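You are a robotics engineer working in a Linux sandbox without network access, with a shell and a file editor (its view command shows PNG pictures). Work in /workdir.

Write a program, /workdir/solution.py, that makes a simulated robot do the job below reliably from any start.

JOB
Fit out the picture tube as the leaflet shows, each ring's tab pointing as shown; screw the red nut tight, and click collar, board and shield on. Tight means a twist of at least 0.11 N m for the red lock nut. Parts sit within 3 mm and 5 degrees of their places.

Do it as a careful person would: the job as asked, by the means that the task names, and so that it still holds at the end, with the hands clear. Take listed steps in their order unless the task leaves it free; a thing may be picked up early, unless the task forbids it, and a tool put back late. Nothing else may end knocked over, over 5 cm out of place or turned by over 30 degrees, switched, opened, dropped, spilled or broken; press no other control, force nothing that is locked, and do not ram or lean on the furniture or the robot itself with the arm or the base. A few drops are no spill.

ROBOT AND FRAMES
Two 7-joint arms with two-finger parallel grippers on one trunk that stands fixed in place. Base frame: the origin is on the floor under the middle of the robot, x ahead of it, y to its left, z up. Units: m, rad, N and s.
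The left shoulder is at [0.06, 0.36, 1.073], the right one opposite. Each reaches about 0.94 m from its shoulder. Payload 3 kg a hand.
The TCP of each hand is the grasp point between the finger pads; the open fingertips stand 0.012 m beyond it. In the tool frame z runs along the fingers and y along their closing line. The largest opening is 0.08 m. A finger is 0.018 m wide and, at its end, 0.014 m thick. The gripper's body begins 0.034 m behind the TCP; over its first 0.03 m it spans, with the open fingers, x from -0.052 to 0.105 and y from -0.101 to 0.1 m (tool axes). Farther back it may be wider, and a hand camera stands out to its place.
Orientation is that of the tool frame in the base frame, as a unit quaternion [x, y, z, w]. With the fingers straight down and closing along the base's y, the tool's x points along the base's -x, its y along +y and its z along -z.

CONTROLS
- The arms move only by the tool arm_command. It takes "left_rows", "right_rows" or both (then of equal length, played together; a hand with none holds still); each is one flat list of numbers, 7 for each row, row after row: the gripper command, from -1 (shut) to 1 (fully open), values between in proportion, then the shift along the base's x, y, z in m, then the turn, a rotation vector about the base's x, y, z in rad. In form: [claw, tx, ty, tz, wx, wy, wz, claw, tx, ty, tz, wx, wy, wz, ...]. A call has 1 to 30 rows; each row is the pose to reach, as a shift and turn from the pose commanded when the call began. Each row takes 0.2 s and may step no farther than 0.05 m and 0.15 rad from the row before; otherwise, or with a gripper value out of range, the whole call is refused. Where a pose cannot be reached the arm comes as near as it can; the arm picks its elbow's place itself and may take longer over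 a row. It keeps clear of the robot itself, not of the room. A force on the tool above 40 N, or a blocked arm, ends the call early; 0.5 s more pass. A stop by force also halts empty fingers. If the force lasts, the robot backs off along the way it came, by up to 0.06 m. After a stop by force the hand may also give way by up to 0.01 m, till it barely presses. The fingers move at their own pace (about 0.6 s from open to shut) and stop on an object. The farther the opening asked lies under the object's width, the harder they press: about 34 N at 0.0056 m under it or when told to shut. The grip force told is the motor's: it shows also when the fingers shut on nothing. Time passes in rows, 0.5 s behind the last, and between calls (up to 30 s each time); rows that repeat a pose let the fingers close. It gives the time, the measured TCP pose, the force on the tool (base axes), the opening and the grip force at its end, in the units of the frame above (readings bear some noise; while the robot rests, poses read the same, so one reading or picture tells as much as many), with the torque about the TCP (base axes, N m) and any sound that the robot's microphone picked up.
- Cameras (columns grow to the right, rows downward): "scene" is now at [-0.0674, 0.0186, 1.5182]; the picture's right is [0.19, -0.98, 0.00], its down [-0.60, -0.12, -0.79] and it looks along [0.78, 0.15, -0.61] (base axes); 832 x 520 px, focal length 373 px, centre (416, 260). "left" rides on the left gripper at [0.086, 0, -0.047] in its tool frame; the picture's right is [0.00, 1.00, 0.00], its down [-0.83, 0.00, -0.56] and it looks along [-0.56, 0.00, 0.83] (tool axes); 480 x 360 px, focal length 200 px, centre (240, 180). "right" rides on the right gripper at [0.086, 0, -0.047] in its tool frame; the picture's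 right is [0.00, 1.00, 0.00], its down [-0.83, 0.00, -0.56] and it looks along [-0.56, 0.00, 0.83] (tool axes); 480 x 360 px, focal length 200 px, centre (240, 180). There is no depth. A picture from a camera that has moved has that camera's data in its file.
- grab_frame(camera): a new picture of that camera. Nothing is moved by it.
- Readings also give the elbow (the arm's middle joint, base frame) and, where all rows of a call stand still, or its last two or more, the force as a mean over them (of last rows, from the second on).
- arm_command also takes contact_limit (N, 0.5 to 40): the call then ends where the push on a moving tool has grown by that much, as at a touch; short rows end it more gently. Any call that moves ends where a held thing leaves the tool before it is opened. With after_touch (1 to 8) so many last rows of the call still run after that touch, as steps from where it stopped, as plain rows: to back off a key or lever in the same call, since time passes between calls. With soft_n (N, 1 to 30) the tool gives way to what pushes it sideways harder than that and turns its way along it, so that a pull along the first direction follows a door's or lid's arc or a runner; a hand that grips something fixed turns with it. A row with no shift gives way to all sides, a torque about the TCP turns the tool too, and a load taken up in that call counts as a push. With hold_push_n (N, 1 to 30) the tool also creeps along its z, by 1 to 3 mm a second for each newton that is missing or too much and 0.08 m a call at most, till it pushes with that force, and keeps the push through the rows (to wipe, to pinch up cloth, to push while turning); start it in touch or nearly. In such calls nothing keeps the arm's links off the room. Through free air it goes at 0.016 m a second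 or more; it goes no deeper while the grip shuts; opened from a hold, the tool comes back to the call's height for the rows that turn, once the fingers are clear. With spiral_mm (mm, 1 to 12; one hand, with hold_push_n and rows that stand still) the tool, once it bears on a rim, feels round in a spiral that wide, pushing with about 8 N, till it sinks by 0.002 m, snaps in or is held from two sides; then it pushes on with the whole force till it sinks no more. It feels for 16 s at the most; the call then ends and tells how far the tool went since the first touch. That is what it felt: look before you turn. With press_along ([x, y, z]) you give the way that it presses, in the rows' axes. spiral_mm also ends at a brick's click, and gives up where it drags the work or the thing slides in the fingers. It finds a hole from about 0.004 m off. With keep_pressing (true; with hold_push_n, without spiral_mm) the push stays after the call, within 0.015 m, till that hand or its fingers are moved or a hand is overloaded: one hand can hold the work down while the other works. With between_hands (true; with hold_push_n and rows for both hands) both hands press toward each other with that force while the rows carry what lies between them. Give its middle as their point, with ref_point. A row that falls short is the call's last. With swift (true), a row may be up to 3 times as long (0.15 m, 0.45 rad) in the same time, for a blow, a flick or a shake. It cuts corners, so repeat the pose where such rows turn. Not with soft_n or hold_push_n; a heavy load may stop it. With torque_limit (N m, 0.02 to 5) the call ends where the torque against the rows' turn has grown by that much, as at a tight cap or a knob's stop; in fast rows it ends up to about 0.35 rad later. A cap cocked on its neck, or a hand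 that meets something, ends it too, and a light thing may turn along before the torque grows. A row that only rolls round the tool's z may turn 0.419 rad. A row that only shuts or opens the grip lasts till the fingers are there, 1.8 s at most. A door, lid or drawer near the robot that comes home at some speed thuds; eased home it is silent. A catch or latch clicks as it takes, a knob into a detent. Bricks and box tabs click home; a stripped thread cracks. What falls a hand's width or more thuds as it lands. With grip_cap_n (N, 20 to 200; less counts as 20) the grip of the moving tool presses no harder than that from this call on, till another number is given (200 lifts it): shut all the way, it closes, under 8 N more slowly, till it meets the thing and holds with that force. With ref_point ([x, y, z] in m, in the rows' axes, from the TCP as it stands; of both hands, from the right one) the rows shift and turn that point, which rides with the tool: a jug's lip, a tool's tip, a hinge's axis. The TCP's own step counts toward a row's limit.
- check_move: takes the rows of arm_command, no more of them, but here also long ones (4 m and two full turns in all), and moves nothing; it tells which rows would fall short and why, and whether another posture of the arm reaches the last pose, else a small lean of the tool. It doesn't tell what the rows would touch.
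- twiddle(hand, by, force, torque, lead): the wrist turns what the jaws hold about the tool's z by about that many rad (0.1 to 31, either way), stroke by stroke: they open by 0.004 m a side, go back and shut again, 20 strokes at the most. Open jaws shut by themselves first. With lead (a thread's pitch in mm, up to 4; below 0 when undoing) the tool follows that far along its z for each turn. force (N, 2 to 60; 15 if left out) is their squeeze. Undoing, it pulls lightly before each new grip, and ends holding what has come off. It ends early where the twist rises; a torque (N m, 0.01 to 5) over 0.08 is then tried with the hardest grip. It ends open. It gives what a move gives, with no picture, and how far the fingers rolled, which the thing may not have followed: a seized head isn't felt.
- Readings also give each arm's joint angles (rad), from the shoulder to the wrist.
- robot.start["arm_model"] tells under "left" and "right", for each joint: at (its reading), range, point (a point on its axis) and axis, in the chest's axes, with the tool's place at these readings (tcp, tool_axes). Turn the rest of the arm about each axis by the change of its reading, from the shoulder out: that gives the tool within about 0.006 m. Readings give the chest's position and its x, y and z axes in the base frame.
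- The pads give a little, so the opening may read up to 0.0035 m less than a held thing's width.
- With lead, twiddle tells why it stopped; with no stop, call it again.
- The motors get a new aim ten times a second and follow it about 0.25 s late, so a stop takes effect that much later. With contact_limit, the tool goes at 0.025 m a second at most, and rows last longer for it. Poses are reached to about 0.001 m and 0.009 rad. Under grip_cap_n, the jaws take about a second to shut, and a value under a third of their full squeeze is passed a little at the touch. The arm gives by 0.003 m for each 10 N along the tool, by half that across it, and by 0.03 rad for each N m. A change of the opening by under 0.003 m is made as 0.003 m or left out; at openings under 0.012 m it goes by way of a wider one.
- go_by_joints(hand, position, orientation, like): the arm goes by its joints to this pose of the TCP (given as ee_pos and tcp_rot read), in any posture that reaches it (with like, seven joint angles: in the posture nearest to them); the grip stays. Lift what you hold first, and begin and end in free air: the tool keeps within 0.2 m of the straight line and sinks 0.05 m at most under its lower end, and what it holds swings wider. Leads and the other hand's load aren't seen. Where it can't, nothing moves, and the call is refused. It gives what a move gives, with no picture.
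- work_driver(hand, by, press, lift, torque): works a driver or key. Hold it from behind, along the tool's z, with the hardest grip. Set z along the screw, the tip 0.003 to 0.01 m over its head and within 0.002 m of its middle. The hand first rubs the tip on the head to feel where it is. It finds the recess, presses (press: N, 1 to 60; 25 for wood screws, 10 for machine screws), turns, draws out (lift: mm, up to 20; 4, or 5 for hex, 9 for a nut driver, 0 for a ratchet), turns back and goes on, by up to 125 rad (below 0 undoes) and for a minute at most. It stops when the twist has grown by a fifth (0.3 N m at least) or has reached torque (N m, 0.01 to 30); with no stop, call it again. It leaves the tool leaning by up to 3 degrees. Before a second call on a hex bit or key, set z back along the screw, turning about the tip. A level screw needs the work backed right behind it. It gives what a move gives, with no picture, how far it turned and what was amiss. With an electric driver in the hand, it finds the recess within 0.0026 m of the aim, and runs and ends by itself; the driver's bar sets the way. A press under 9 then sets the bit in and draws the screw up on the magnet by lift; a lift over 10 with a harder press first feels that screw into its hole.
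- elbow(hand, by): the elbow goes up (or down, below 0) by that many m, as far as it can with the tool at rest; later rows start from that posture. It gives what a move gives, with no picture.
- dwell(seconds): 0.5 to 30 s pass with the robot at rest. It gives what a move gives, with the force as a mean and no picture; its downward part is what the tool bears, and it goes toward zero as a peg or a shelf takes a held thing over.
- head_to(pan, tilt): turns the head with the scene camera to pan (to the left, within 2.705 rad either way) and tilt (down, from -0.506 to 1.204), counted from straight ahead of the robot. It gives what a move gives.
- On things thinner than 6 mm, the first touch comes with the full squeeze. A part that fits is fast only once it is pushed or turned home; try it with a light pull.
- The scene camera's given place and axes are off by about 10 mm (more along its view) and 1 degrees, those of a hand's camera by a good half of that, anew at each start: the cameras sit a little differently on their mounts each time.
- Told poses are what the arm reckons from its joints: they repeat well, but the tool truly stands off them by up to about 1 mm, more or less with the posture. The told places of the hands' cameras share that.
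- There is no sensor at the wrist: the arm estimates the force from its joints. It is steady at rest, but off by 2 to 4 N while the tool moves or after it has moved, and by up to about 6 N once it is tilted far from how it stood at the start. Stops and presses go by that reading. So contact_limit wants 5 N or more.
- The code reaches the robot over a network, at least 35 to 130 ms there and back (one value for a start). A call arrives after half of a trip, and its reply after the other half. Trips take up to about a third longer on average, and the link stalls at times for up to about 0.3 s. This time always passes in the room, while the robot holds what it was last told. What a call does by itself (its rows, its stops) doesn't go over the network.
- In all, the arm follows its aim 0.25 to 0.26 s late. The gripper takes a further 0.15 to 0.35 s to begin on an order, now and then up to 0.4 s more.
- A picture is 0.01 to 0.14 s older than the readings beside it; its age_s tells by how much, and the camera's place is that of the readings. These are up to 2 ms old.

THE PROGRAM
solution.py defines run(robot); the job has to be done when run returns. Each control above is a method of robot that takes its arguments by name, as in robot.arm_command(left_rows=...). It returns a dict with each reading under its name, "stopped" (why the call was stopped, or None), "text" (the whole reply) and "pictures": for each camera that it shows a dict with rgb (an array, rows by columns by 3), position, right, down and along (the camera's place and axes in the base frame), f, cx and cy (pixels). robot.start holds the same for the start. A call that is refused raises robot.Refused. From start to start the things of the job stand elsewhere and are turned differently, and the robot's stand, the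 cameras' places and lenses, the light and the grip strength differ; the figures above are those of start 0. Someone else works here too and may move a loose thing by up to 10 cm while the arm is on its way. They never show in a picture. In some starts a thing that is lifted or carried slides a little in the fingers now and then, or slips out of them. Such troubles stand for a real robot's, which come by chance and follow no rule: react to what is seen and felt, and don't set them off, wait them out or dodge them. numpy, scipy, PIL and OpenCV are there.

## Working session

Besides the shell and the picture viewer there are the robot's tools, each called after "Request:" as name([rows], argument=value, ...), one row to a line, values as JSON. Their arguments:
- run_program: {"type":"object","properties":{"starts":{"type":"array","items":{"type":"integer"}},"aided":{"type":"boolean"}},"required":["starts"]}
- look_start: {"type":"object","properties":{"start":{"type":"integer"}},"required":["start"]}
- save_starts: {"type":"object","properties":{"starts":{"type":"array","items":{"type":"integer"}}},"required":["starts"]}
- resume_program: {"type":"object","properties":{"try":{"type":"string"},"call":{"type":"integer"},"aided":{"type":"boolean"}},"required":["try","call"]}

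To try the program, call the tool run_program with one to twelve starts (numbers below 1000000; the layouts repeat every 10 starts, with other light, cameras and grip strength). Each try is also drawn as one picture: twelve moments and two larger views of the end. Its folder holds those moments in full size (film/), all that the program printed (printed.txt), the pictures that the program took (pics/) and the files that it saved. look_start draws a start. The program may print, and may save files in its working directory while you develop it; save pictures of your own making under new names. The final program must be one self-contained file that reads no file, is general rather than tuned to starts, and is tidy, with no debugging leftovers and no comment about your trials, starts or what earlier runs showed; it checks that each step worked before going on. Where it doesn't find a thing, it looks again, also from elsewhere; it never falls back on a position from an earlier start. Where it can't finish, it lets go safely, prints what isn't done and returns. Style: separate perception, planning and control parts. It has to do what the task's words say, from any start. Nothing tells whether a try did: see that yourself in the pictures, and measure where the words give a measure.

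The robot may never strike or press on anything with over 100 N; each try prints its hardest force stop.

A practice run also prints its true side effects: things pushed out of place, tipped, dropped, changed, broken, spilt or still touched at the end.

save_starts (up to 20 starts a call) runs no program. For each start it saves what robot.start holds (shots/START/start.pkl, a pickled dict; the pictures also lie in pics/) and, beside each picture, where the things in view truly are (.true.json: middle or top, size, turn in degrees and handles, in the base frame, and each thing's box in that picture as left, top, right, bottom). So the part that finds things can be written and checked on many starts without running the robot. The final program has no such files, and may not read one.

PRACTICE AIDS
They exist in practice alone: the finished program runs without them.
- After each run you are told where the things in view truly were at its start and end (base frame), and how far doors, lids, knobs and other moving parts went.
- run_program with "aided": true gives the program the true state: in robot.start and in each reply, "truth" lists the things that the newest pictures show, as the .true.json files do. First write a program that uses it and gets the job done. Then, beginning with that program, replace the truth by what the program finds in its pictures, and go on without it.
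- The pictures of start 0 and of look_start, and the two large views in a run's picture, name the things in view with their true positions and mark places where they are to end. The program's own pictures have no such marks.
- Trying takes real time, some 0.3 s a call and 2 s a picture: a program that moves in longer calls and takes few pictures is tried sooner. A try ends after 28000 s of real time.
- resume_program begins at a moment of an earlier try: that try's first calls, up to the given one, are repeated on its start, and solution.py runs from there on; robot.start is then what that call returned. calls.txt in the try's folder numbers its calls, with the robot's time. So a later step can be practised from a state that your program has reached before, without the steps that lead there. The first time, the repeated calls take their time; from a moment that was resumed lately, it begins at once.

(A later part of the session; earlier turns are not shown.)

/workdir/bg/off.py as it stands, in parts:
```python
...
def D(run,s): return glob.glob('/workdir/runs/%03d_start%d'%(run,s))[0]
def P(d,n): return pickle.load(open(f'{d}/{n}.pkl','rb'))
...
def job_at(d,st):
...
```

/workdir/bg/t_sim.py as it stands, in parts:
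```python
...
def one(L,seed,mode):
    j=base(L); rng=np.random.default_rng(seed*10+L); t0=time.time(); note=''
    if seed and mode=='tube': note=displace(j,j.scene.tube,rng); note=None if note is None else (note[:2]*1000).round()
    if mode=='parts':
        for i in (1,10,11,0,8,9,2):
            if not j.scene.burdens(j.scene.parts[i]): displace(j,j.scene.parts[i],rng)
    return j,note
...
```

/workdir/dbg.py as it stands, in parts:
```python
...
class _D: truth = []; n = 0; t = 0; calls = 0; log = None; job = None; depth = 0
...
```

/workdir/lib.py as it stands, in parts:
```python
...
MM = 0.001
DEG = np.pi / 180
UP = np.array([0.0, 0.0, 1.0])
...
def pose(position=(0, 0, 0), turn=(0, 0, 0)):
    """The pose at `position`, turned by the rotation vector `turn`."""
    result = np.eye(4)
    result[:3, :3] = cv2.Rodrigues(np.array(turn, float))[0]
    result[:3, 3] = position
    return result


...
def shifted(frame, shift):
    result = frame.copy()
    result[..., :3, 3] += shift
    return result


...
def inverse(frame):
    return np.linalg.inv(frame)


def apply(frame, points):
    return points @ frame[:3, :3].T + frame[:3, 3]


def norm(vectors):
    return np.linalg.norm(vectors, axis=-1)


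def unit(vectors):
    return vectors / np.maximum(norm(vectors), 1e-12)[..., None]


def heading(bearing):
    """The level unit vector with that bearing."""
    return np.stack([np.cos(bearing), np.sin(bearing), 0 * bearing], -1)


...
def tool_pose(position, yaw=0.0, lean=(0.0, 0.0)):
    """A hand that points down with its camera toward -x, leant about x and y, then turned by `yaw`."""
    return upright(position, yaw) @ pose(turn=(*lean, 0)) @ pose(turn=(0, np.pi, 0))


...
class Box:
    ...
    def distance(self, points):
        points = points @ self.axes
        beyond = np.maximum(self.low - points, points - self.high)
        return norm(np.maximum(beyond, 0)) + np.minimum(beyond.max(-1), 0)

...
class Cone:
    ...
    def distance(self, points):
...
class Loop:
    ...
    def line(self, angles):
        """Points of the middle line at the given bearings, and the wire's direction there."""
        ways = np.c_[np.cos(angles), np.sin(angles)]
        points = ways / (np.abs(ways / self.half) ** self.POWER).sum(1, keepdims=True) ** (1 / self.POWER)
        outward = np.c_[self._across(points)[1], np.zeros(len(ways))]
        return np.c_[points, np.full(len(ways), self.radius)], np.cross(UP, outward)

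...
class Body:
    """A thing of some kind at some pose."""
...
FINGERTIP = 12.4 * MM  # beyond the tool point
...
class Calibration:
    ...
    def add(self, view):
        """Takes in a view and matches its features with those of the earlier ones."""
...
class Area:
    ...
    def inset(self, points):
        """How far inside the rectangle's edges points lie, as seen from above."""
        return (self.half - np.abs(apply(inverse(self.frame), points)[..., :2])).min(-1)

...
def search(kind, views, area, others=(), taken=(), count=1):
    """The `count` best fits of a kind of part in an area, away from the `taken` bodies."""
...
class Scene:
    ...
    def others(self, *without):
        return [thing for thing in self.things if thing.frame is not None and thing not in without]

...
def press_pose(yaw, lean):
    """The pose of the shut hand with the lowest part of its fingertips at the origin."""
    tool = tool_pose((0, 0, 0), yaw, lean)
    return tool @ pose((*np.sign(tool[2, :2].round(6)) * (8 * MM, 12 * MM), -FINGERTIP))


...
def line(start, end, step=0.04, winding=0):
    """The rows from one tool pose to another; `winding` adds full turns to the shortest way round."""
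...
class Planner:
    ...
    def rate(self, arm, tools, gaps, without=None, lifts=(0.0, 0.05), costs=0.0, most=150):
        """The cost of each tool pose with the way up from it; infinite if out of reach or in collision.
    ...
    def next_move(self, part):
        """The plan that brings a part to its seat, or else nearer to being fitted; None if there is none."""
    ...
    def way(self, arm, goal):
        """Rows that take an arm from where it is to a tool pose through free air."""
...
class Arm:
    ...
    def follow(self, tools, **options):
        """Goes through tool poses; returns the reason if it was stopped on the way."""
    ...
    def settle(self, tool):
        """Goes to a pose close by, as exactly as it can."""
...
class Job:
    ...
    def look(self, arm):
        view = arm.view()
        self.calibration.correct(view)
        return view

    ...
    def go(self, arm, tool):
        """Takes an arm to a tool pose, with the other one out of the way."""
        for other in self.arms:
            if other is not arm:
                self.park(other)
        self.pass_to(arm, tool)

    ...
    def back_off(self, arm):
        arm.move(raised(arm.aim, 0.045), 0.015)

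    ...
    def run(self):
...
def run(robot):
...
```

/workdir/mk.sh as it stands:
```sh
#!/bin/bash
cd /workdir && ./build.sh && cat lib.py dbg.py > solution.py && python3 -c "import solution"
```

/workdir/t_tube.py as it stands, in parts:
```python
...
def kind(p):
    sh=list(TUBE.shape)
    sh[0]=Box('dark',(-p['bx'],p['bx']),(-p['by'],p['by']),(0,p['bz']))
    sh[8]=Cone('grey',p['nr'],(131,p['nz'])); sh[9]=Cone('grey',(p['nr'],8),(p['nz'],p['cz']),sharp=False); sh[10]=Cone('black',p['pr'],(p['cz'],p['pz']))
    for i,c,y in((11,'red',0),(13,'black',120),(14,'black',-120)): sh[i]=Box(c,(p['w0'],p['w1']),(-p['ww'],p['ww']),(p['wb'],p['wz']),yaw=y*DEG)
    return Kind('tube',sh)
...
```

View /workdir/v/a.png

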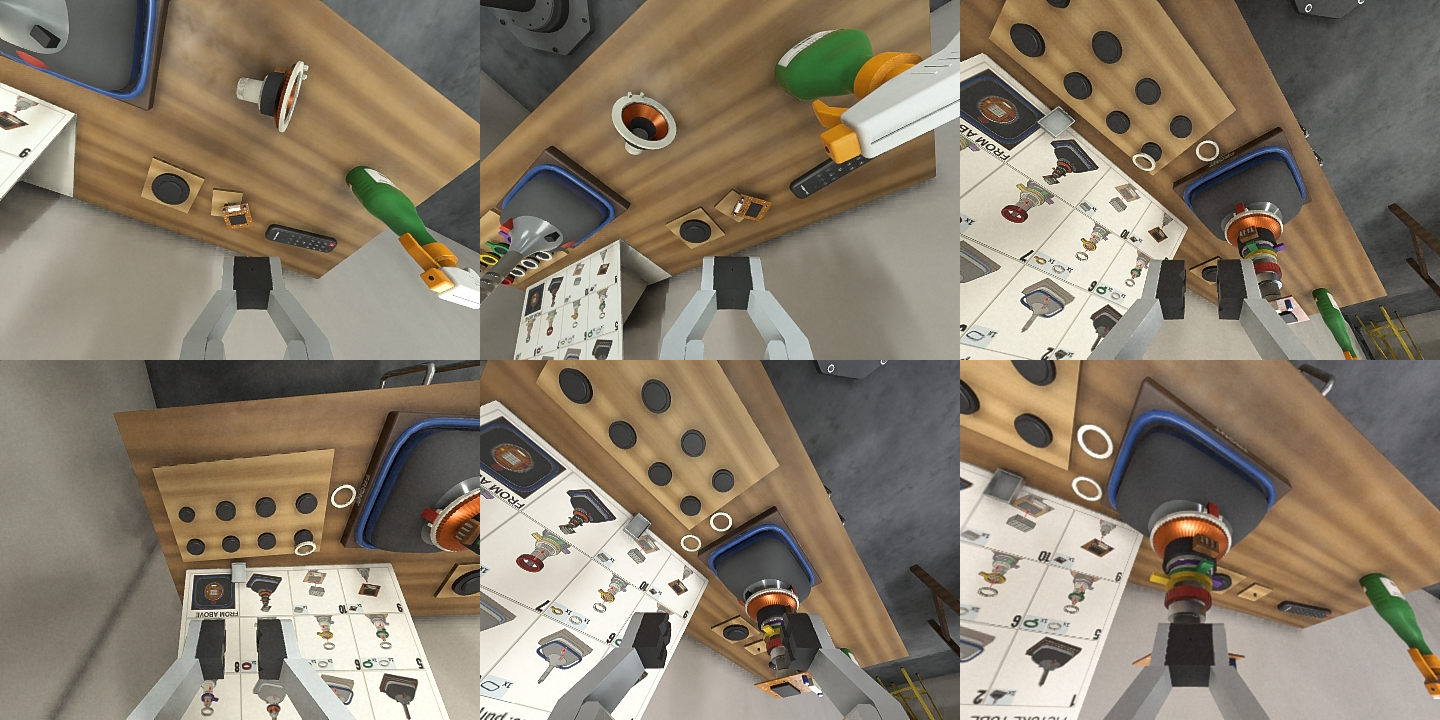

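```bash
cd /workdir
cp lib.py t_sim.py off.py tools.py bg/ 2>/dev/null; ls bg; cat > bg/t_shift.py <<'EOF'
from t_sim import *
for L,seed,i in ((3,2,1),(3,4,1),(3,6,1),(3,7,1),(4,5,10),(7,6,10)):
    j,note=one(L,seed,'tube')
    try: j.run()
    except Failed as e: pass
    sc=j.scene; part=sc.parts[i]; f0=sc.tube.frame; print('L',L,seed,note,part.kind.name,(part.frame[:3,3]*1000).round(),(f0[:3,3]*1000).round(),flush=True)
    for r in (0.02,0.04,0.08):
        row=[]
        for b in range(0,360,45):
            sc.tube.frame=f=shifted(f0,r*heading(b*DEG)); pts=apply(f,sc.tube.kind.skin); low=pts[pts[:,2]<f[2,3]+0.025]
            bodies=[x for x in sc.others(sc.tube)]+sc.fixtures
            room=min(min(x.distance(pts).min() for x in bodies),sc.clutter.distance(pts).min(),min(Body(sc.tube.kind,f).distance(apply(x.frame,x.kind.skin)).min() for x in bodies),sc.table.inset(low).min())
            if room<2*MM: row.append('  xx  '); continue
            p=j.planner.next_move(part); row.append('  --  ' if p is None else '%s%5.1f'%(type(p).__name__[0],p.cost))
        print(r,row,flush=True)
EOF
cd bg && (OMP_NUM_THREADS=1 nice -n 19 nohup python3 t_shift.py > ../sim_shift.txt 2>&1 &); cd .. && ./mkdrop.sh "_T.p=0.6; _T.kinds=('purple ring','green ring','yellow ring','spacer','nut','collar','board','shield')"
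```

```text
lib.py
off.py
t_sim.py
tools.py
v
```

Request:
run_program(starts=[1,2,5,6,7,8], aided=true)

```text
start 1: the program ran to its end; ended at 1043 s after 564 calls; force stops 1, the hardest at 40 N; side effects: none; picture: runs/037_start1/film.png
truly, at the start (base frame, m): picture tube middle [0.728, 0.195, 0.968], turned -94.0 degrees; blue degaussing coil middle [0.674, 0.44, 0.865], turned 84.0 degrees; deflection yoke middle [0.704, 0.483, 0.898], turned -58.0 degrees; purple magnet ring middle [0.672, 0.016, 0.878], turned -86.0 degrees; white spacer middle [0.747, 0.021, 0.878], turned -86.0 degrees; green magnet ring middle [0.677, -0.051, 0.878], turned -86.0 degrees; white spacer middle [0.752, -0.045, 0.878], turned -86.0 degrees; yellow magnet ring middle [0.681, -0.117, 0.878], turned -86.0 degrees; white spacer middle [0.756, -0.112, 0.878], turned -86.0 degrees; red lock nut middle [0.761, -0.179, 0.88], turned 4.0 degrees; steel neck collar middle [0.693, -0.183, 0.88], turned 4.0 degrees; brown neck board middle [0.827, 0.472, 0.871], turned 143.0 degrees; tin shield middle [0.588, -0.262, 0.867], turned -68.0 degrees; ring board middle [0.699, -0.082, 0.869], turned -86.0 degrees; leaflet middle [0.936, -0.075, 0.993], turned -90.0 degrees
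truly, at the end (base frame, m): picture tube middle [0.729, 0.195, 0.968], turned -93.0 degrees; blue degaussing coil middle [0.728, 0.195, 0.887], turned 86.0 degrees; deflection yoke middle [0.728, 0.195, 0.999], turned -94.0 degrees; purple magnet ring middle [0.729, 0.203, 1.006], turned 175.0 degrees; green magnet ring middle [0.721, 0.196, 1.015], turned -94.0 degrees; white spacer middle [0.728, 0.195, 1.027], turned -160.0 degrees; yellow magnet ring middle [0.728, 0.188, 1.023], turned 0.0 degrees; red lock nut middle [0.728, 0.195, 1.034], turned 37.0 degrees; steel neck collar middle [0.729, 0.195, 1.045], turned 1.0 degrees; brown neck board middle [0.729, 0.195, 1.076], turned -93.0 degrees; tin shield middle [0.735, 0.195, 1.087], turned -93.0 degrees
truly, parts that move: small spray bottle trigger turns from 0 (shut) to 20 (open) degrees: -0 at the start, -0 to -0 on the way, -0 at the end; right door of the cupboard turns from 0 (shut) to 110 (open) degrees: 0 at the start, 0 to 0 on the way, 0 at the end
119 attempt: the coil is not in its place
156 go: the yoke slipped out of the fingers
329 go: the spacer was dropped
581 go: the spacer was dropped
711 go: the nut was dropped
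cpu 153 views 137 elbow -0.403 x14 loose []

start 2: the program ran to its end; ended at 1412 s after 714 calls; force stops 0; side effects: pt ring0 on the floor; picture: runs/037_start2/film.png
truly, at the start (base frame, m): picture tube middle [0.729, 0.155, 0.968], turned -86.0 degrees; blue degaussing coil middle [0.71, 0.397, 0.865], turned -22.0 degrees; deflection yoke middle [0.636, 0.464, 0.905], turned -71.0 degrees; purple magnet ring middle [0.707, -0.04, 0.878], turned -100.0 degrees; white spacer middle [0.782, -0.052, 0.878], turned -100.0 degrees; green magnet ring middle [0.696, -0.105, 0.878], turned -100.0 degrees; white spacer middle [0.77, -0.118, 0.878], turned -100.0 degrees; yellow magnet ring middle [0.685, -0.171, 0.878], turned -100.0 degrees; white spacer middle [0.759, -0.184, 0.878], turned -100.0 degrees; red lock nut middle [0.748, -0.25, 0.88], turned -10.0 degrees; steel neck collar middle [0.681, -0.238, 0.88], turned -10.0 degrees; brown neck board middle [0.893, 0.208, 0.871], turned -165.0 degrees; tin shield middle [0.595, 0.114, 0.867], turned 161.0 degrees; ring board middle [0.711, -0.142, 0.869], turned -100.0 degrees
truly, at the end (base frame, m): picture tube middle [0.729, 0.155, 0.968], turned -86.0 degrees; blue degaussing coil middle [0.73, 0.155, 0.887], turned -87.0 degrees; deflection yoke middle [0.728, 0.155, 0.999], turned -87.0 degrees; purple magnet ring middle [0.336, 0.491, 0.002], turned -105.0 degrees; white spacer middle [0.729, 0.155, 1.018], turned -107.0 degrees; green magnet ring middle [0.721, 0.154, 1.01], turned -85.0 degrees; white spacer middle [0.728, 0.155, 1.014], turned -93.0 degrees; yellow magnet ring middle [0.807, 0.028, 0.862], turned 131.0 degrees; red lock nut middle [0.729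, 0.155, 1.034], turned -7.0 degrees; steel neck collar middle [0.729, 0.155, 1.045], turned -17.0 degrees; brown neck board middle [0.972, 0.197, 0.871], turned -166.0 degrees; tin shield middle [0.595, 0.114, 0.867], turned 161.0 degrees
truly, parts that move: small spray bottle trigger turns from 0 (shut) to 20 (open) degrees: -0 at the start, -0 to -0 on the way, -0 at the end; right door of the cupboard turns from 0 (shut) to 110 (open) degrees: 0 at the start, 0 to 0 on the way, 0 at the end
298 go: the purple ring was dropped
442 find: the purple ring was not found
GAVE UP purple ring the purple ring was not found
476 go: the spacer was dropped
550 go: the green ring was dropped
685 go: the yellow ring was dropped
766 attempt: the yellow ring is out of reach
803 attempt: the yellow ring is out of reach
820 attempt: the yellow ring is out of reach
833 attempt: the yellow ring is out of reach
GAVE UP yellow ring the yellow ring is out of reach
860 go: the spacer was dropped
887 attempt: the spacer is not in its place
901 attempt: the spacer is not in its place
1128 attempt: the nut is not in its place
1163 attempt: the nut is not in its place
1196 attempt: the nut is not in its place
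1229 attempt: the nut is not in its place
1265 attempt: the nut is not in its place
GAVE UP nut the nut is not in its place
1291 go: the collar was dropped
1334 attempt: the board is out of reach
1342 attempt: the board is out of reach
1379 attempt: the board is out of reach
1392 attempt: the board is out of reach
1402 attempt: the board is out of reach
GAVE UP board the board is out of reach
cpu 232 views 209 elbow -0.404 x22 loose ['board', 'shield']

start 5: the program ran to its end; ended at 913 s after 519 calls; force stops 0; side effects: pt lock on the floor; picture: runs/037_start5/film.png
truly, at the start (base frame, m): picture tube middle [0.694, 0.132, 0.968], turned -6.0 degrees; blue degaussing coil middle [0.688, 0.391, 0.865], turned 174.0 degrees; deflection yoke middle [0.67, 0.398, 0.898], turned -23.0 degrees; purple magnet ring middle [0.692, -0.038, 0.878], turned -88.0 degrees; white spacer middle [0.767, -0.036, 0.878], turned -88.0 degrees; green magnet ring middle [0.694, -0.105, 0.878], turned -88.0 degrees; white spacer middle [0.769, -0.103, 0.878], turned -88.0 degrees; yellow magnet ring middle [0.696, -0.172, 0.878], turned -88.0 degrees; white spacer middle [0.771, -0.169, 0.878], turned -88.0 degrees; red lock nut middle [0.774, -0.236, 0.88], turned 2.0 degrees; steel neck collar middle [0.706, -0.238, 0.88], turned 2.0 degrees; brown neck board middle [0.853, 0.464, 0.871], turned 1.0 degrees; tin shield middle [0.621, -0.217, 0.874], turned 171.0 degrees; ring board middle [0.715, -0.138, 0.869], turned -88.0 degrees
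truly, at the end (base frame, m): picture tube middle [0.694, 0.132, 0.968], turned -6.0 degrees; blue degaussing coil middle [0.694, 0.133, 0.887], turned 174.0 degrees; deflection yoke middle [0.694, 0.132, 0.999], turned -6.0 degrees; purple magnet ring middle [0.687, 0.134, 1.006], turned -95.0 degrees; white spacer middle [0.693, 0.133, 1.027], turned 32.0 degrees; green magnet ring middle [0.693, 0.126, 1.015], turned -6.0 degrees; yellow magnet ring middle [0.701, 0.132, 1.023], turned 84.0 degrees; red lock nut middle [0.495, -0.447, 0.004], turned 150.0 degrees; steel neck collar middle [0.694, 0.132, 1.045], turned -15.0 degrees; brown neck board middle [0.694, 0.132, 1.076], turned -6.0 degrees; tin shield middle [0.695, 0.138, 1.087], turned -7.0 degrees
truly, parts that move: small spray bottle trigger turns from 0 (shut) to 20 (open) degrees: -0 at the start, -0 to -0 on the way, -0 at the end; right door of the cupboard turns from 0 (shut) to 110 (open) degrees: 0 at the start, 0 to 0 on the way, 0 at the end
192 go: the purple ring was dropped
266 go: the spacer was dropped
381 go: the spacer was dropped
498 go: the spacer was dropped
605 go: the nut was dropped
758 find: the nut was not found
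GAVE UP nut the nut was not found
904 press_home: the right arm did not get through (it fell short)
cpu 127 views 131 elbow -0.413 x17 loose []

start 6: the program ran to its end; ended at 1757 s after 944 calls; force stops 0; side effects: none; picture: runs/037_start6/film.png
truly, at the start (base frame, m): picture tube middle [0.652, 0.15, 0.968], turned -85.0 degrees; blue degaussing coil middle [0.667, 0.397, 0.865], turned -177.0 degrees; deflection yoke middle [0.65, 0.467, 0.905], turned -4.0 degrees; purple magnet ring middle [0.648, -0.038, 0.878], turned -88.0 degrees; white spacer middle [0.723, -0.035, 0.878], turned -88.0 degrees; green magnet ring middle [0.65, -0.104, 0.878], turned -88.0 degrees; white spacer middle [0.725, -0.102, 0.878], turned -88.0 degrees; yellow magnet ring middle [0.652, -0.171, 0.878], turned -88.0 degrees; white spacer middle [0.728, -0.168, 0.878], turned -88.0 degrees; red lock nut middle [0.73, -0.235, 0.88], turned 2.0 degrees; steel neck collar middle [0.662, -0.237, 0.88], turned 2.0 degrees; brown neck board middle [0.856, 0.479, 0.879], turned -51.0 degrees; tin shield middle [0.568, -0.141, 0.872], turned 14.0 degrees; ring board middle [0.671, -0.137, 0.869], turned -88.0 degrees; leaflet middle [0.89, -0.053, 0.993], turned -89.0 degrees; yoke rest middle [0.86, 0.335, 0.87], turned -90.0 degrees
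truly, at the end (base frame, m): picture tube middle [0.652, 0.15, 0.968], turned -85.0 degrees; blue degaussing coil middle [0.651, 0.15, 0.887], turned -84.0 degrees; deflection yoke middle [0.651, 0.149, 0.999], turned -84.0 degrees; purple magnet ring middle [0.651, 0.157, 1.006], turned -174.0 degrees; white spacer middle [0.651, 0.15, 1.027], turned -80.0 degrees; green magnet ring middle [0.644, 0.149, 1.015], turned -83.0 degrees; yellow magnet ring middle [0.653, 0.142, 1.023], turned 5.0 degrees; red lock nut middle [0.651, 0.149, 1.034], turned -41.0 degrees; steel neck collar middle [0.651, 0.15, 1.044], turned -17.0 degrees; brown neck board middle [0.652, 0.15, 1.076], turned -85.0 degrees; tin shield middle [0.658, 0.15, 1.087], turned -84.0 degrees
truly, parts that move: small spray bottle trigger turns from 0 (shut) to 20 (open) degrees: -0 at the start, -0 to -0 on the way, -0 at the end; right door of the cupboard turns from 0 (shut) to 110 (open) degrees: 0 at the start, 0 to 0 on the way, 0 at the end
188 attempt: the coil is not in its place
321 go: the spacer was dropped
546 go: the nut was dropped
740 go: the collar was dropped
806 attempt: the collar does not click
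1310 approach: the collar does not show clearly enough to be taken
1540 attempt: the collar does not click
1583 attempt: the collar does not click
GAVE UP collar the collar does not click
1660 go: the shield was dropped
cpu 268 views 266 elbow -0.420 x33 loose []

start 7: the program ran to its end; ended at 1351 s after 719 calls; force stops 1, the hardest at 40 N; side effects: none; picture: runs/037_start7/film.png
truly, at the start (base frame, m): picture tube middle [0.616, -0.299, 0.968], turned -141.0 degrees; blue degaussing coil middle [0.769, -0.063, 0.865], turned 47.0 degrees; deflection yoke middle [0.827, -0.222, 0.898], turned 126.0 degrees; purple magnet ring middle [0.482, -0.426, 0.878], turned -133.0 degrees; white spacer middle [0.537, -0.478, 0.878], turned -133.0 degrees; green magnet ring middle [0.436, -0.475, 0.878], turned -133.0 degrees; white spacer middle [0.491, -0.527, 0.878], turned -133.0 degrees; yellow magnet ring middle [0.39, -0.524, 0.878], turned -133.0 degrees; white spacer middle [0.446, -0.575, 0.878], turned -133.0 degrees; red lock nut middle [0.4, -0.624, 0.88], turned -43.0 degrees; steel neck collar middle [0.35, -0.578, 0.88], turned -43.0 degrees; brown neck board middle [0.836, -0.457, 0.871], turned 2.0 degrees; tin shield middle [0.335, -0.493, 0.875], turned 73.0 degrees; ring board middle [0.428, -0.513, 0.869], turned -133.0 degrees; leaflet middle [0.609, -0.645, 0.993], turned -133.0 degrees
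truly, at the end (base frame, m): picture tube middle [0.616, -0.299, 0.968], turned -141.0 degrees; blue degaussing coil middle [0.615, -0.298, 0.887], turned 38.0 degrees; deflection yoke middle [0.616, -0.298, 0.999], turned -139.0 degrees; purple magnet ring middle [0.621, -0.293, 1.006], turned -41.0 degrees; white spacer middle [0.616, -0.298, 1.023], turned -141.0 degrees; green magnet ring middle [0.611, -0.293, 1.011], turned -138.0 degrees; yellow magnet ring middle [0.611, -0.303, 1.019], turned -46.0 degrees; white spacer middle [0.53, -0.401, 0.862], turned 177.0 degrees; red lock nut middle [0.616, -0.298, 1.034], turned -34.0 degrees; steel neck collar middle [0.616, -0.299, 1.044], turned -58.0 degrees; brown neck board middle [0.616, -0.299, 1.076], turned -141.0 degrees; tin shield middle [0.62, -0.303, 1.087], turned 39.0 degrees; ring board middle [0.425, -0.519, 0.869], turned -134.0 degrees; leaflet middle [0.609, -0.645, 0.993], turned -133.0 degrees
truly, parts that move: small spray bottle trigger turns from 0 (shut) to 20 (open) degrees: -0 at the start, -0 to -0 on the way, -0 at the end; right door of the cupboard turns from 0 (shut) to 110 (open) degrees: 0 at the start, 0 to 0 on the way, 0 at the end
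138 attempt: the coil is not in its place
232 go: the purple ring was dropped
320 go: the spacer was dropped
366 take: the fingers did not close on the spacer
397 take: the fingers did not close on the spacer
469 take: the fingers did not close on the spacer
499 take: the fingers did not close on the spacer
GAVE UP spacer the fingers did not close on the spacer
524 go: the green ring was dropped
578 attempt: the green ring is not in its place
652 go: the yellow ring was dropped
685 go: the yellow ring slipped out of the fingers
867 attempt: the nut is not in its place
901 attempt: the nut is not in its place
937 attempt: the nut is not in its place
972 attempt: the nut is not in its place
1028 go: the collar was dropped
1080 attempt: the collar does not click
1121 attempt: the collar does not click
1161 attempt: the collar does not click
1204 attempt: the collar does not click
GAVE UP collar the collar does not click
1264 go: the board was dropped
cpu 202 views 173 elbow -0.422 x13 loose []

start 8: the program ran to its end; ended at 1888 s after 1024 calls; force stops 0; side effects: none; picture: runs/037_start8/film.png
truly, at the start (base frame, m): picture tube middle [0.672, 0.147, 0.968], turned 84.0 degrees; blue degaussing coil middle [0.731, 0.473, 0.865], turned 175.0 degrees; deflection yoke middle [0.786, 0.357, 0.901], turned -90.0 degrees; purple magnet ring middle [0.68, -0.033, 0.878], turned -91.0 degrees; white spacer middle [0.755, -0.034, 0.878], turned -91.0 degrees; green magnet ring middle [0.679, -0.099, 0.878], turned -91.0 degrees; white spacer middle [0.754, -0.1, 0.878], turned -91.0 degrees; yellow magnet ring middle [0.678, -0.166, 0.878], turned -91.0 degrees; white spacer middle [0.753, -0.167, 0.878], turned -91.0 degrees; red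 lock nut middle [0.752, -0.234, 0.88], turned -1.0 degrees; steel neck collar middle [0.684, -0.233, 0.88], turned -1.0 degrees; brown neck board middle [0.952, 0.505, 0.871], turned -172.0 degrees; tin shield middle [0.583, -0.018, 0.867], turned 59.0 degrees; ring board middle [0.699, -0.133, 0.869], turned -91.0 degrees
truly, at the end (base frame, m): picture tube middle [0.672, 0.147, 0.968], turned 84.0 degrees; blue degaussing coil middle [0.672, 0.147, 0.887], turned 85.0 degrees; deflection yoke middle [0.673, 0.147, 0.999], turned 85.0 degrees; purple magnet ring middle [0.671, 0.139, 1.006], turned -3.0 degrees; white spacer middle [0.672, 0.148, 1.023], turned -96.0 degrees; green magnet ring middle [0.773, 0.764, 0.862], turned -107.0 degrees; white spacer middle [0.672, 0.147, 1.01], turned -87.0 degrees; yellow magnet ring middle [0.673, 0.154, 1.018], turned 175.0 degrees; white spacer middle [0.672, 0.147, 1.014], turned -53.0 degrees; red lock nut middle [0.672, 0.147, 1.029], turned 46.0 degrees; steel neck collar middle [0.672, 0.147, 1.045], turned -8.0 degrees; brown neck board middle [0.672, 0.147, 1.076], turned 84.0 degrees; tin shield middle [0.788, 0.065, 0.867], turned 8.0 degrees
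truly, parts that move: small spray bottle trigger turns from 0 (shut) to 20 (open) degrees: -0 at the start, -0 to -0 on the way, -0 at the end; right door of the cupboard turns from 0 (shut) to 110 (open) degrees: 0 at the start, 0 to 0 on the way, 0 at the end
148 attempt: the coil is not in its place
328 go: the spacer was dropped
405 attempt: the spacer is not in its place
470 go: the green ring was dropped
630 find: the green ring was not found
GAVE UP green ring the green ring was not found
700 go: the yellow ring was dropped
839 go: the nut was dropped
984 go: the board was dropped
1093 go: the shield was dropped
1530 attempt: the shield is out of reach
1740 attempt: the shield is out of reach
1854 attempt: the shield is out of reach
1875 attempt: the shield is out of reach
GAVE UP shield the shield is out of reach
cpu 328 views 280 elbow -0.414 x52 loose []
```

```bash
cd /workdir; cat sim_shift.txt; cat > x.py <<'EOF'
import glob,re,numpy as np
for f in sorted(glob.glob('runs/0*/log.txt')):
    L=open(f).read().split('\n'); name=f.split('/')[1]
    if int(name[:3])<20: continue
    first={}; ev=[]; touched=set()
    for l in L:
        m=re.search(r'(TAKE|DRAG) (\w+( ring)?)',l)
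        if m: touched.add(m.group(2))
        if 'find_things' in l:
            for k,p in re.findall(r'(tube|coil|yoke|board|shield|nut|collar|\w+ ring) \[([-\d, ]+)\]',l.replace('ring board','rb')):
                p=np.array(eval('['+p+']'))
                if k in first and k not in touched and np.linalg.norm(p-first[k])>30: ev.append((k,l.split()[0],first[k].tolist(),(p-first[k])[:2].tolist())); first[k]=p
                first.setdefault(k,p)
    if ev: print(name,ev)
EOF
python3 x.py | cut -c1-200; ls -d runs/0[2-3]*_start*2 | tr '\n' ' '
```

```text
L 3 2 [33. 34.] yoke [941. 115. 868.] [738.  79. 861.]
0.02 ['  --  ', '  --  ', '  --  ', '  --  ', '  --  ', 'T  6.3', 'T  6.2', 'T  7.8']
0.04 ['  --  ', '  --  ', '  --  ', '  --  ', 'T  5.7', 'T  5.0', 'T  5.1', 'T  5.3']
0.08 ['  xx  ', '  xx  ', '  --  ', '  xx  ', '  xx  ', '  xx  ', '  xx  ', '  xx  ']
L 3 4 [65.  2.] yoke [941. 115. 868.] [770.  46. 861.]
0.02 ['  xx  ', '  xx  ', 'T  7.9', 'T  7.0', 'T  5.2', 'T  4.5', '  xx  ', '  xx  ']
0.04 ['  xx  ', '  xx  ', '  --  ', '  --  ', 'T  5.1', '  xx  ', '  xx  ', '  xx  ']
0.08 ['  xx  ', '  xx  ', '  --  ', '  --  ', '  xx  ', '  xx  ', '  xx  ', '  xx  ']
L 3 6 [60. 37.] yoke [941. 115. 868.] [765.  81. 861.]
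0.02 ['  xx  ', '  --  ', '  --  ', '  --  ', '  --  ', '  --  ', 'T  6.8', '  --  ']
0.04 ['  xx  ', '  xx  ', '  --  ', '  --  ', '  --  ', 'T  5.4', 'T  4.8', '  xx  ']
0.08 ['  xx  ', '  xx  ', '  --  ', '  --  ', '  xx  ', '  xx  ', '  xx  ', '  xx  ']
L 3 7 [46. 32.] yoke [941. 115. 868.] [750.  77. 861.]
0.02 ['  --  ', '  --  ', '  --  ', '  --  ', '  --  ', 'T  7.0', 'T  6.2', 'T  7.2']
0.04 ['  xx  ', '  --  ', '  --  ', '  --  ', 'T  7.0', 'T  5.1', 'T  5.1', '  --  ']
0.08 ['  xx  ', '  xx  ', '  --  ', '  xx  ', '  xx  ', '  xx  ', '  xx  ', '  xx  ']
L 4 5 [50. 63.] board [893. 225. 860.] [721. 229. 861.]
0.02 ['  --  ', '  --  ', '  --  ', 'D  1.5', 'D -0.4', 'D -0.6', 'D  2.1', '  xx  ']
0.04 ['  --  ', '  --  ', '  --  ', 'D  0.2', 'D -3.6', 'D -3.2', 'D  0.5', '  xx  ']
0.08 ['  xx  ', '  xx  ', 'D -3.2', '  xx  ', '  xx  ', '  xx  ', 'D -3.4', '  xx  ']
L 7 6 [45.  5.] board [ 835. -457.  860.] [ 660. -294.  861.]
0.02 ['  --  ', 'D  7.2', 'D  3.1', 'D  7.0', '  --  ', '  --  ', '  --  ', '  --  ']
0.04 ['  xx  ', 'D -0.7', 'T  4.4', 'T  4.0', 'T  4.7', '  --  ', '  xx  ', '  xx  ']
0.08 ['  xx  ', 'T  3.7', 'T  3.0', '  xx  ', 'T  3.3', '  xx  ', '  xx  ', '  xx  ']
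023_start31 [('tube', '70', [728, 196, 860], [-61, 9])]
025_start48 [('tube', '81', [672, 147, 860], [32, 54])]
027_start44 [('collar', '878', [595, -150, 861], [-3, -93])]
028_start44 [('collar', '877', [595, -150, 862], [-3, -94])]
030_start56 [('shield', '802', [570, -141, 864], [-35, -55])]
032_start0 [('tube', '84', [694, 164, 861], [-17, 60])]
033_start62 [('board', '235', [894, 208, 860], [79, 23])]
034_start73 [('tube', '81', [705, 45, 861], [51, 18])]
035_start85 [('tube', '78', [694, 132, 861], [30, 55])]
036_start92 [('board', '184', [894, 207, 859], [84, -23])]
036_start94 [('yoke', '90', [630, 420, 868], [55, -1])]
037_start2 [('board', '179', [893, 207, 861], [78, -11])]
runs/022_start22 runs/023_start32 runs/025_start42 runs/029_start42 runs/030_start52 runs/032_start2 runs/033_start62 runs/034_start72 runs/036_start82 runs/036_start92 runs/037_start2 
```

```bash
cd /workdir && grep -h "collar.*ERR" runs/037_start6/log.txt runs/037_start7/log.txt runs/037_start2/log.txt runs/032_start0/log.txt | sed 's/|.*//' | cut -c1-150 | awk 'NR%3==0' | head -24; grep -h "nut.*ERR" runs/037_start[168]/log.txt | grep fitted | sed 's/off.*//' | cut -c1-150
```

```text
 769 c392   confirm v99 collar [654.1, 27.6, 860.5] y0 t0 ERR [ 0.1 -0.4  1. ] yaw 0 tilt 180 
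 809 c417   fitted_pose v102 collar [651.5, 149.6, 1064.2] y-175 t0 ERR [-0.5 -0.4 24.7] yaw 0 tilt 180 off[ 0.1 -0.  24.2  0.   0.  -0. ] 
1148 c595   confirm v170 collar [561.6, -140.9, 870.2] y-0 t0 ERR [ -90.4 -290.9 -169.3] yaw 0 tilt 180 LOST 
1310 c687   confirm v202 collar [561.3, -141.6, 871.6] y-0 t0 ERR [ -90.7 -291.6 -167.9] yaw 0 tilt 180 LOST 
1498 c795    fitted_pose v240 collar [652.2, 149.6, 1039.8] y-175 t1 ERR [ 0.2 -0.4  0.3] yaw 0 tilt 180 off[ 0.9  0.5 -0.2 -0.2  0.4  0. ] 
1517 c810   held_pose v244 collar [653.2, 149.1, 1086.3] y-175 t0 ERR [ 1.2 -0.8  0.8] yaw 0 tilt 179 d[-0.  -0.  -0.  -0.3 -0.1 -0. ] 
1556 c836   held_pose v248 collar [652.3, 149.9, 1087.8] y-175 t0 ERR [ 0.3 -0.   0.3] yaw 0 tilt 180 d[-0.3 -0.  -0.1 -0.  -0.5 -0. ] 
1024 c502   held_pose v135 collar [345.7, -581.5, 922.6] y-41 t1 ERR [-1.3  0.5 -0.9] yaw 0 tilt 1 d[ 0.1 -0.1  0.3  0.1  0.8  0. ] 
1056 c525   held_pose v141 collar [614.5, -298.8, 1085.7] y-51 t1 ERR [-0.5  0.1 -0.8] yaw 0 tilt 180 d[-0.1 -0.  -0.2  0.  -0.8  0. ] 
1098 c553   held_pose v145 collar [614.4, -299.1, 1086.7] y134 t0 ERR [-1.6 -0.1 -0.8] yaw 0 tilt 180 d[-0.  -0.1  0.3  0.1 -0.  -0. ] 
1129 c575   confirm v149 collar [614.9, -298.6, 1039.0] y131 t0 ERR [-0.1 -0.6 -0.5] yaw 0 tilt 180 
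1164 c600   fitted_pose v152 collar [614.5, -298.8, 1039.4] y129 t0 ERR [-0.5  0.2 -0.1] yaw 0 tilt 180 off[-0.2 -0.1 -0.   0.1 -0.2 -0. ] 
1182 c615   held_pose v156 collar [614.6, -298.8, 1085.8] y129 t0 ERR [-0.4  0.2 -0.7] yaw 0 tilt 180 d[-0.1  0.   0.   0.  -0.  -0. ] 
1307 c657   confirm v193 collar [701.7, -26.8, 874.9] y-3 t25 ERR [-0.5 -1.3  1. ] yaw 0 tilt 24 
1170 c595   confirm v161 collar [691.1, -217.1, 876.3] y0 t0 ERR [ 0.1 -0.1  0.8] yaw 0 tilt 0 
1216 c621   held_pose v167 collar [652.2, 6.4, 915.7] y0 t1 ERR [ 0.1 -0.6  0.2] yaw 0 tilt 180 d[-0.5 -0.  -0.2 -0.1 -0.9 -0. ] 
1268 c646   confirm v173 collar [676.7, 223.9, 1040.2] y-168 t0 ERR [-0.3 -0.1  0.7] yaw 0 tilt 180 
1319 c677   fitted_pose v177 collar [677.4, 224.4, 1040.1] y-166 t0 ERR [-0.6  0.4  0.6] yaw 0 tilt 180 off[ 0.7  0.4 -0.2 -0.1  0.1 -0. ] 
1342 c692   held_pose v181 collar [677.1, 225.1, 1086.0] y-166 t0 ERR [0.1 1.1 0.5] yaw 0 tilt 180 d[ 0.1 -0.  -0.1 -0.   0.1 -0. ] 
1397 c722   held_pose v186 collar [678.1, 223.9, 1087.7] y-166 t0 ERR [ 0.1 -0.2  0.2] yaw 0 tilt 180 d[ 0.3 -0.1 -0.1  0.  -0.3 -0. ] 
 880 c462  fitted_pose v121 nut [729.0, 195.2, 1028.4] y177 t0 ERR [ 1.1  0.2 -1.1] yaw 0 tilt 0 
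 714 c361  fitted_pose v92 nut [651.5, 149.6, 1029.2] y-175 t1 ERR [ 0.6  0.6 -0.3] yaw 0 tilt 0 
 916 c509  fitted_pose v139 nut [671.6, 145.7, 1024.5] y-6 t0 ERR [-0.5 -1.2 -0. ] yaw 0 tilt 180 
```

```bash
cd /workdir
cat mkres.py; sed -n 100,112p runs/036_start92/calls.txt | cut -c1-120; grep -n "DRAG" -A4 runs/033_start62/log.txt | cut -c1-200 | head -20
```

```text
"mkres.py run start state_pickle 'code' -> solution.py that resumes with that state"
import sys,base64,zlib,pickle,subprocess,textwrap
subprocess.run('./mk.sh',shell=True)
from off import *
d=D(int(sys.argv[1]),int(sys.argv[2])); st=P(d,sys.argv[3])[0]; start=P(d,'start')
for p in start['pictures'].values(): p['rgb']=None
start.pop('truth',None)
blob=base64.b64encode(zlib.compress(pickle.dumps((st,start,P(d,'room'))))).decode()
open('solution.py','a').write('''
import base64, zlib
_BLOB = %r
class _Proxy:
    def __init__(s, r, start): s.__dict__.update(r=r, start=start)
    def __getattr__(s, k): return getattr(s.r, k)
def run(robot):
    st, start, (tb, (corner, g), fx) = pickle.loads(zlib.decompress(base64.b64decode(_BLOB)))
    job = Job(_Proxy(robot, start)); job.link.readings = robot.start
    job.calibration.mount, job.calibration.tint = st['mount'], st['tint']
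    sc = job.scene = Scene(Area(*st['table'])); job.planner = Planner(sc, job.arms); parts = sc.parts
    for t, f, l in zip([sc.tube, sc.stands[0], *sc.parts, *sc.stands[1:]], st['frames'], st['lost']): t.frame, t.lost = f, l
    for p, l in zip(sc.parts, st['loose']):
        if not l: sc.mount(p)
    c = Clutter.__new__(Clutter); c.corner, c.grid = corner, np.float64(g); sc.clutter = c
    sc.fixtures = [Body(Kind('leaflet', [Box(None, *np.c_[lo, hi] / MM)]), f) for f, lo, hi in fx]
    for a in job.arms: a.aim, a.opening = a.tool, a.gap
    def do(*ix):
        for i in ix:
            job.link.fast = False; t = job.persist(job.attempt, parts[i], 4)
            if t: raise t
            sc.mount(parts[i])
    try:
%s
    except Exception: print(_tb.format_exc()[-900:])
    job.withdraw()
''' % (blob,textwrap.indent(sys.argv[4],' '*8)))
100 179.2 s arm_command
101 179.3 s grab_frame
102 182.2 s arm_command
103 183.9 s go_by_joints
104 183.9 s grab_frame
105 188.3 s arm_command
106 190.6 s arm_command
107 190.6 s grab_frame
108 192.9 s arm_command
109 193.0 s grab_frame
110 197.2 s arm_command
111 200.1 s arm_command
112 200.1 s grab_frame
38: 184 c91    DRAG coil right shift [ 2.9  0.1 -0. ] turn 0
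39- 190 c94       r arm_com {'contact_limit': 6} [643.0, 120.9, 902.0] F [1.7, 1.9, 1.2] gap 0.0 J3 -0.012 ['stopped in row 10 (right hand): TOUCH']
40- 193 c95       r arm_com {'hold_push_n': 8} [644.6, 121.8, 902.1] F [-3.1, -0.5, 7.5] gap 0.0 J3 -0.012 []
41- 197 c98   fitted_pose v31 coil [730.8, 156.6, 881.2] y5 t0 off[ 0.8  1.4 -1.   0.1 -0.1  0.8] | 0.84/0.85 0.83/0.75 0.40/0.50 0.44/0.52
42- 197 c98   track_tube v31 [730.0, 155.2, 860.2] y-176 t0 LOST | 0.33/0.25
--
50: 250 c120 DRAG board left shift [-48.9 -10.4   0. ] turn -20
51- 256 c123    l arm_com {'contact_limit': 6} [965.7, 226.1, 893.6] F [-0.9, -1.7, 4.8] gap 0.0 J3 -0.072 ['stopped in row 10 (left hand): TOUCH']
52- 260 c124    l arm_com {'hold_push_n': 8} [916.9, 220.8, 893.2] F [0.5, -2.4, 9.6] gap 0.0 J3 0.009 []
53- 264 c126 APPROACH board
54- 264 c126  FIND board
--
57: 293 c138 DRAG board left shift [-45.7  20.3   0. ] turn -20
58- 300 c141    l arm_com {'contact_limit': 6} [934.9, 228.8, 895.1] F [-0.3, -2.4, 2.4] gap 0.0 J3 0.047 ['stopped in row 9 (left hand): TOUCH']
59- 304 c142    l arm_com {'hold_push_n': 8} [893.1, 246.0, 894.9] F [0.7, -1.6, 8.7] gap 0.0 J3 0.101 []
60- 307 c144 APPROACH board
61- 307 c144  FIND board
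--
64: 363 c171 DRAG board left shift [-87.   96.6   0. ] turn -20
65- 370 c174    l arm_com {'contact_limit': 6} [887.2, 234.6, 895.3] F [-0.2, -0.8, 3.9] gap 0.0 J3 0.243 ['stopped in row 10 (left hand): TOUCH']
```

```bash
cd /workdir && cat > x.py <<'EOF'
from off import *
import time
d=D(36,92)
st,(ns,ar,_)=P(d,'find_things038'); j=job_at(d,st); sc=j.scene; b=sc.parts[10]; b.lost=False
pl=j.planner; arm=j.arms[0]
top=apply(b.frame,UP*0.0185); inward=unit((arm.chain.shoulder-top)*[1,1,0])
def pp(yaw,lean,gap):
    tool = tool_pose((0, 0, 0), yaw, lean)
    return tool @ pose((*np.sign(tool[2, :2].round(6)) * (8 * MM, 12 * MM+gap/2), -FINGERTIP))
opts=[(yaw,side,lean) for yaw in range(100,220,5) for lean in (42,46,49,52,56,60,63,67) for side in range(-32,33,4)]
for relax in (0,1):
  if relax: arm.chain.low[3],arm.chain.low[5]=0.5,0.2
  for gap in (0,0.04,0.08):
    PR=np.array([pp(y*DEG,np.array([s,l])*DEG,gap) for y,s,l in opts])
    for back,dz in ((0,0),(4,0),(8,0),(12,0),(16,0),(20,0),(26,-12),(32,-12)):
        T=shifted(PR,top+back*MM*inward+dz*MM*UP)
        c=pl.rate(arm,T,gap,b,(0.0,),0.0,most=3000); n=np.isfinite(c).sum()
        if n: print(relax,gap,back,dz,n,opts[c.argmin()],round(c.min(),1))
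EOF
OMP_NUM_THREADS=1 timeout 550 python3 x.py
```

```text
0 0 16 0 2 (140, 12, 63) 2.4
0 0 20 0 16 (135, 8, 63) 1.1
0 0 26 -12 4 (130, 4, 56) 1.5
0 0 32 -12 23 (130, 4, 56) 0.8
0 0.04 16 0 4 (125, 8, 67) 1.8
0 0.04 20 0 16 (125, 8, 67) 1.1
0 0.04 26 -12 3 (120, 4, 56) 2.2
0 0.04 32 -12 18 (130, 0, 56) 1.1
0 0.08 32 -12 4 (130, 0, 56) 1.9
1 0 12 0 1 (140, 12, 63) 3.7
1 0 16 0 12 (135, 8, 63) 1.3
1 0 20 0 33 (135, 8, 63) 0.7
1 0 26 -12 9 (130, 4, 56) 1.1
1 0 32 -12 34 (130, 4, 56) 0.5
1 0.04 12 0 2 (125, 8, 67) 2.3
1 0.04 16 0 11 (125, 8, 67) 1.4
1 0.04 20 0 29 (125, 8, 67) 0.8
1 0.04 26 -12 7 (120, 4, 56) 1.8
1 0.04 32 -12 31 (130, 0, 56) 0.7
1 0.08 20 0 4 (130, 0, 63) 2.5
1 0.08 26 -12 1 (130, 0, 56) 2.9
1 0.08 32 -12 9 (130, 0, 56) 1.5
```

```bash
cd /workdir && cat > /tmp/exp1.txt <<'EOF'
b = parts[10]; b.lost = False; pl = job.planner; arm = job.arms[0]
def show(tag):
    job.look(arm); t = [t for t in _D.truth if t['name'] == 'brown neck board']
    print(tag, [(x['centre'], x['yaw'], x['tilt']) for x in t], np.round(apply(arm.tool @ inverse(press), np.zeros(3)) * 1000, 1), arm.force)
press = press_pose(130 * DEG, np.array([4, 56]) * DEG)
near = b.frame[:3, 1]; along = b.frame[:3, 0]
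p0 = b.frame[:3, 3] + 23 * MM * near + 14.5 * MM * UP
p1 = b.frame[:3, 3] + 31 * MM * near + 5 * MM * UP
arm.opening = 0.0
job.go(arm, shifted(press, p0 + 0.04 * UP + 0.01 * near)); show('hover')
arm.settle(shifted(press, p0 + 0.006 * UP)); show('over')
print(arm.follow([shifted(press, p0)] + line(shifted(press, p0), shifted(press, p1), 0.002), contact_limit=6)); show('tipped')
site = apply(arm.aim @ inverse(press), np.zeros(3))
shift = SHIFT
arm.press(FORCE, [shifted(press, site + s * shift) for s in (0, 0, 0, 0, *np.linspace(0, 1, 14), 1, 1)]); show('dragged')
job.back_off(arm); show('off')
EOF
python3 mkres.py 36 92 find_things038 "$(sed 's/SHIFT/0.045 * along/; s/FORCE/6/' /tmp/exp1.txt)"
```

```text
(no output)
```

Request:
resume_program(try="036_start92", call=110, aided=true)

```text
start 92: the program ran to its end; ended at 230 s after 19 calls; force stops 0; side effects: none; picture: runs/038_start92/film.png
truly, at the start (base frame, m): picture tube middle [0.729, 0.155, 0.968], turned -86.0 degrees; blue degaussing coil middle [0.71, 0.397, 0.865], turned -22.0 degrees; deflection yoke middle [0.636, 0.464, 0.905], turned -71.0 degrees; purple magnet ring middle [0.707, -0.04, 0.878], turned -100.0 degrees; white spacer middle [0.782, -0.052, 0.878], turned -100.0 degrees; green magnet ring middle [0.696, -0.105, 0.878], turned -100.0 degrees; white spacer middle [0.77, -0.118, 0.878], turned -100.0 degrees; yellow magnet ring middle [0.685, -0.171, 0.878], turned -100.0 degrees; white spacer middle [0.759, -0.184, 0.878], turned -100.0 degrees; red lock nut middle [0.748, -0.25, 0.88], turned -10.0 degrees; steel neck collar middle [0.681, -0.238, 0.88], turned -10.0 degrees; brown neck board middle [0.893, 0.208, 0.871], turned -165.0 degrees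; tin shield middle [0.595, 0.114, 0.867], turned 161.0 degrees; ring board middle [0.711, -0.142, 0.869], turned -100.0 degrees; small spray bottle trigger middle [0.72, 0.619, 1.04], turned to -0.0 degrees (shut 0.0, open 20.0); leaflet middle [0.936, -0.075, 0.993], turned -90.0 degrees
truly, at the end (base frame, m): picture tube middle [0.729, 0.155, 0.968], turned -86.0 degrees; blue degaussing coil middle [0.728, 0.156, 0.887], turned -86.0 degrees; deflection yoke middle [0.72, 0.397, 0.898], turned -70.0 degrees; purple magnet ring middle [0.707, -0.04, 0.878], turned -100.0 degrees; white spacer middle [0.782, -0.052, 0.878], turned -100.0 degrees; green magnet ring middle [0.696, -0.105, 0.878], turned -100.0 degrees; white spacer middle [0.77, -0.118, 0.878], turned -100.0 degrees; yellow magnet ring middle [0.685, -0.171, 0.878], turned -100.0 degrees; white spacer middle [0.759, -0.184, 0.878], turned -100.0 degrees; red lock nut middle [0.748, -0.25, 0.88], turned -10.0 degrees; steel neck collar middle [0.681, -0.238, 0.88], turned -10.0 degrees; brown neck board middle [0.983, 0.186, 0.871], turned -167.0 degrees; tin shield middle [0.595, 0.114, 0.867], turned 161.0 degrees
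truly, parts that move: small spray bottle trigger turns from 0 (shut) to 20 (open) degrees: -0 at the start, -0 to -0 on the way, -0 at the end
hover [([0.977, 0.185, 0.871], -166.0, 0)] [946.3 177.  913.7] [ 2.7 -7.4 -2.9]
over [([0.977, 0.185, 0.871], -166.0, 0)] [955.  178.5 880.1] [ 0.7 -5.4 -2.6]
None
tipped [([0.983, 0.186, 0.871], -167.0, 0)] [947.9 176.9 865. ] [ 0.  -5.9 -4.1]
dragged [([0.983, 0.186, 0.871], -167.0, 0)] [936.9 218.3 864. ] [ 0.2 -9.   1.5]
off [([0.983, 0.186, 0.871], -167.0, 0)] [937.  220.3 905.4] [-0.6 -4.6 -5.5]
```

```bash
cd /workdir && python3 mkres.py 36 92 find_things038 "$(sed 's/SHIFT/0.045 * along/; s/FORCE/6/; s/23 \* MM \* near/21 * MM * near/; s/31 \* MM \* near + 5/23 * MM * near + 6/' /tmp/exp1.txt)"
```

```text
(no output)
```

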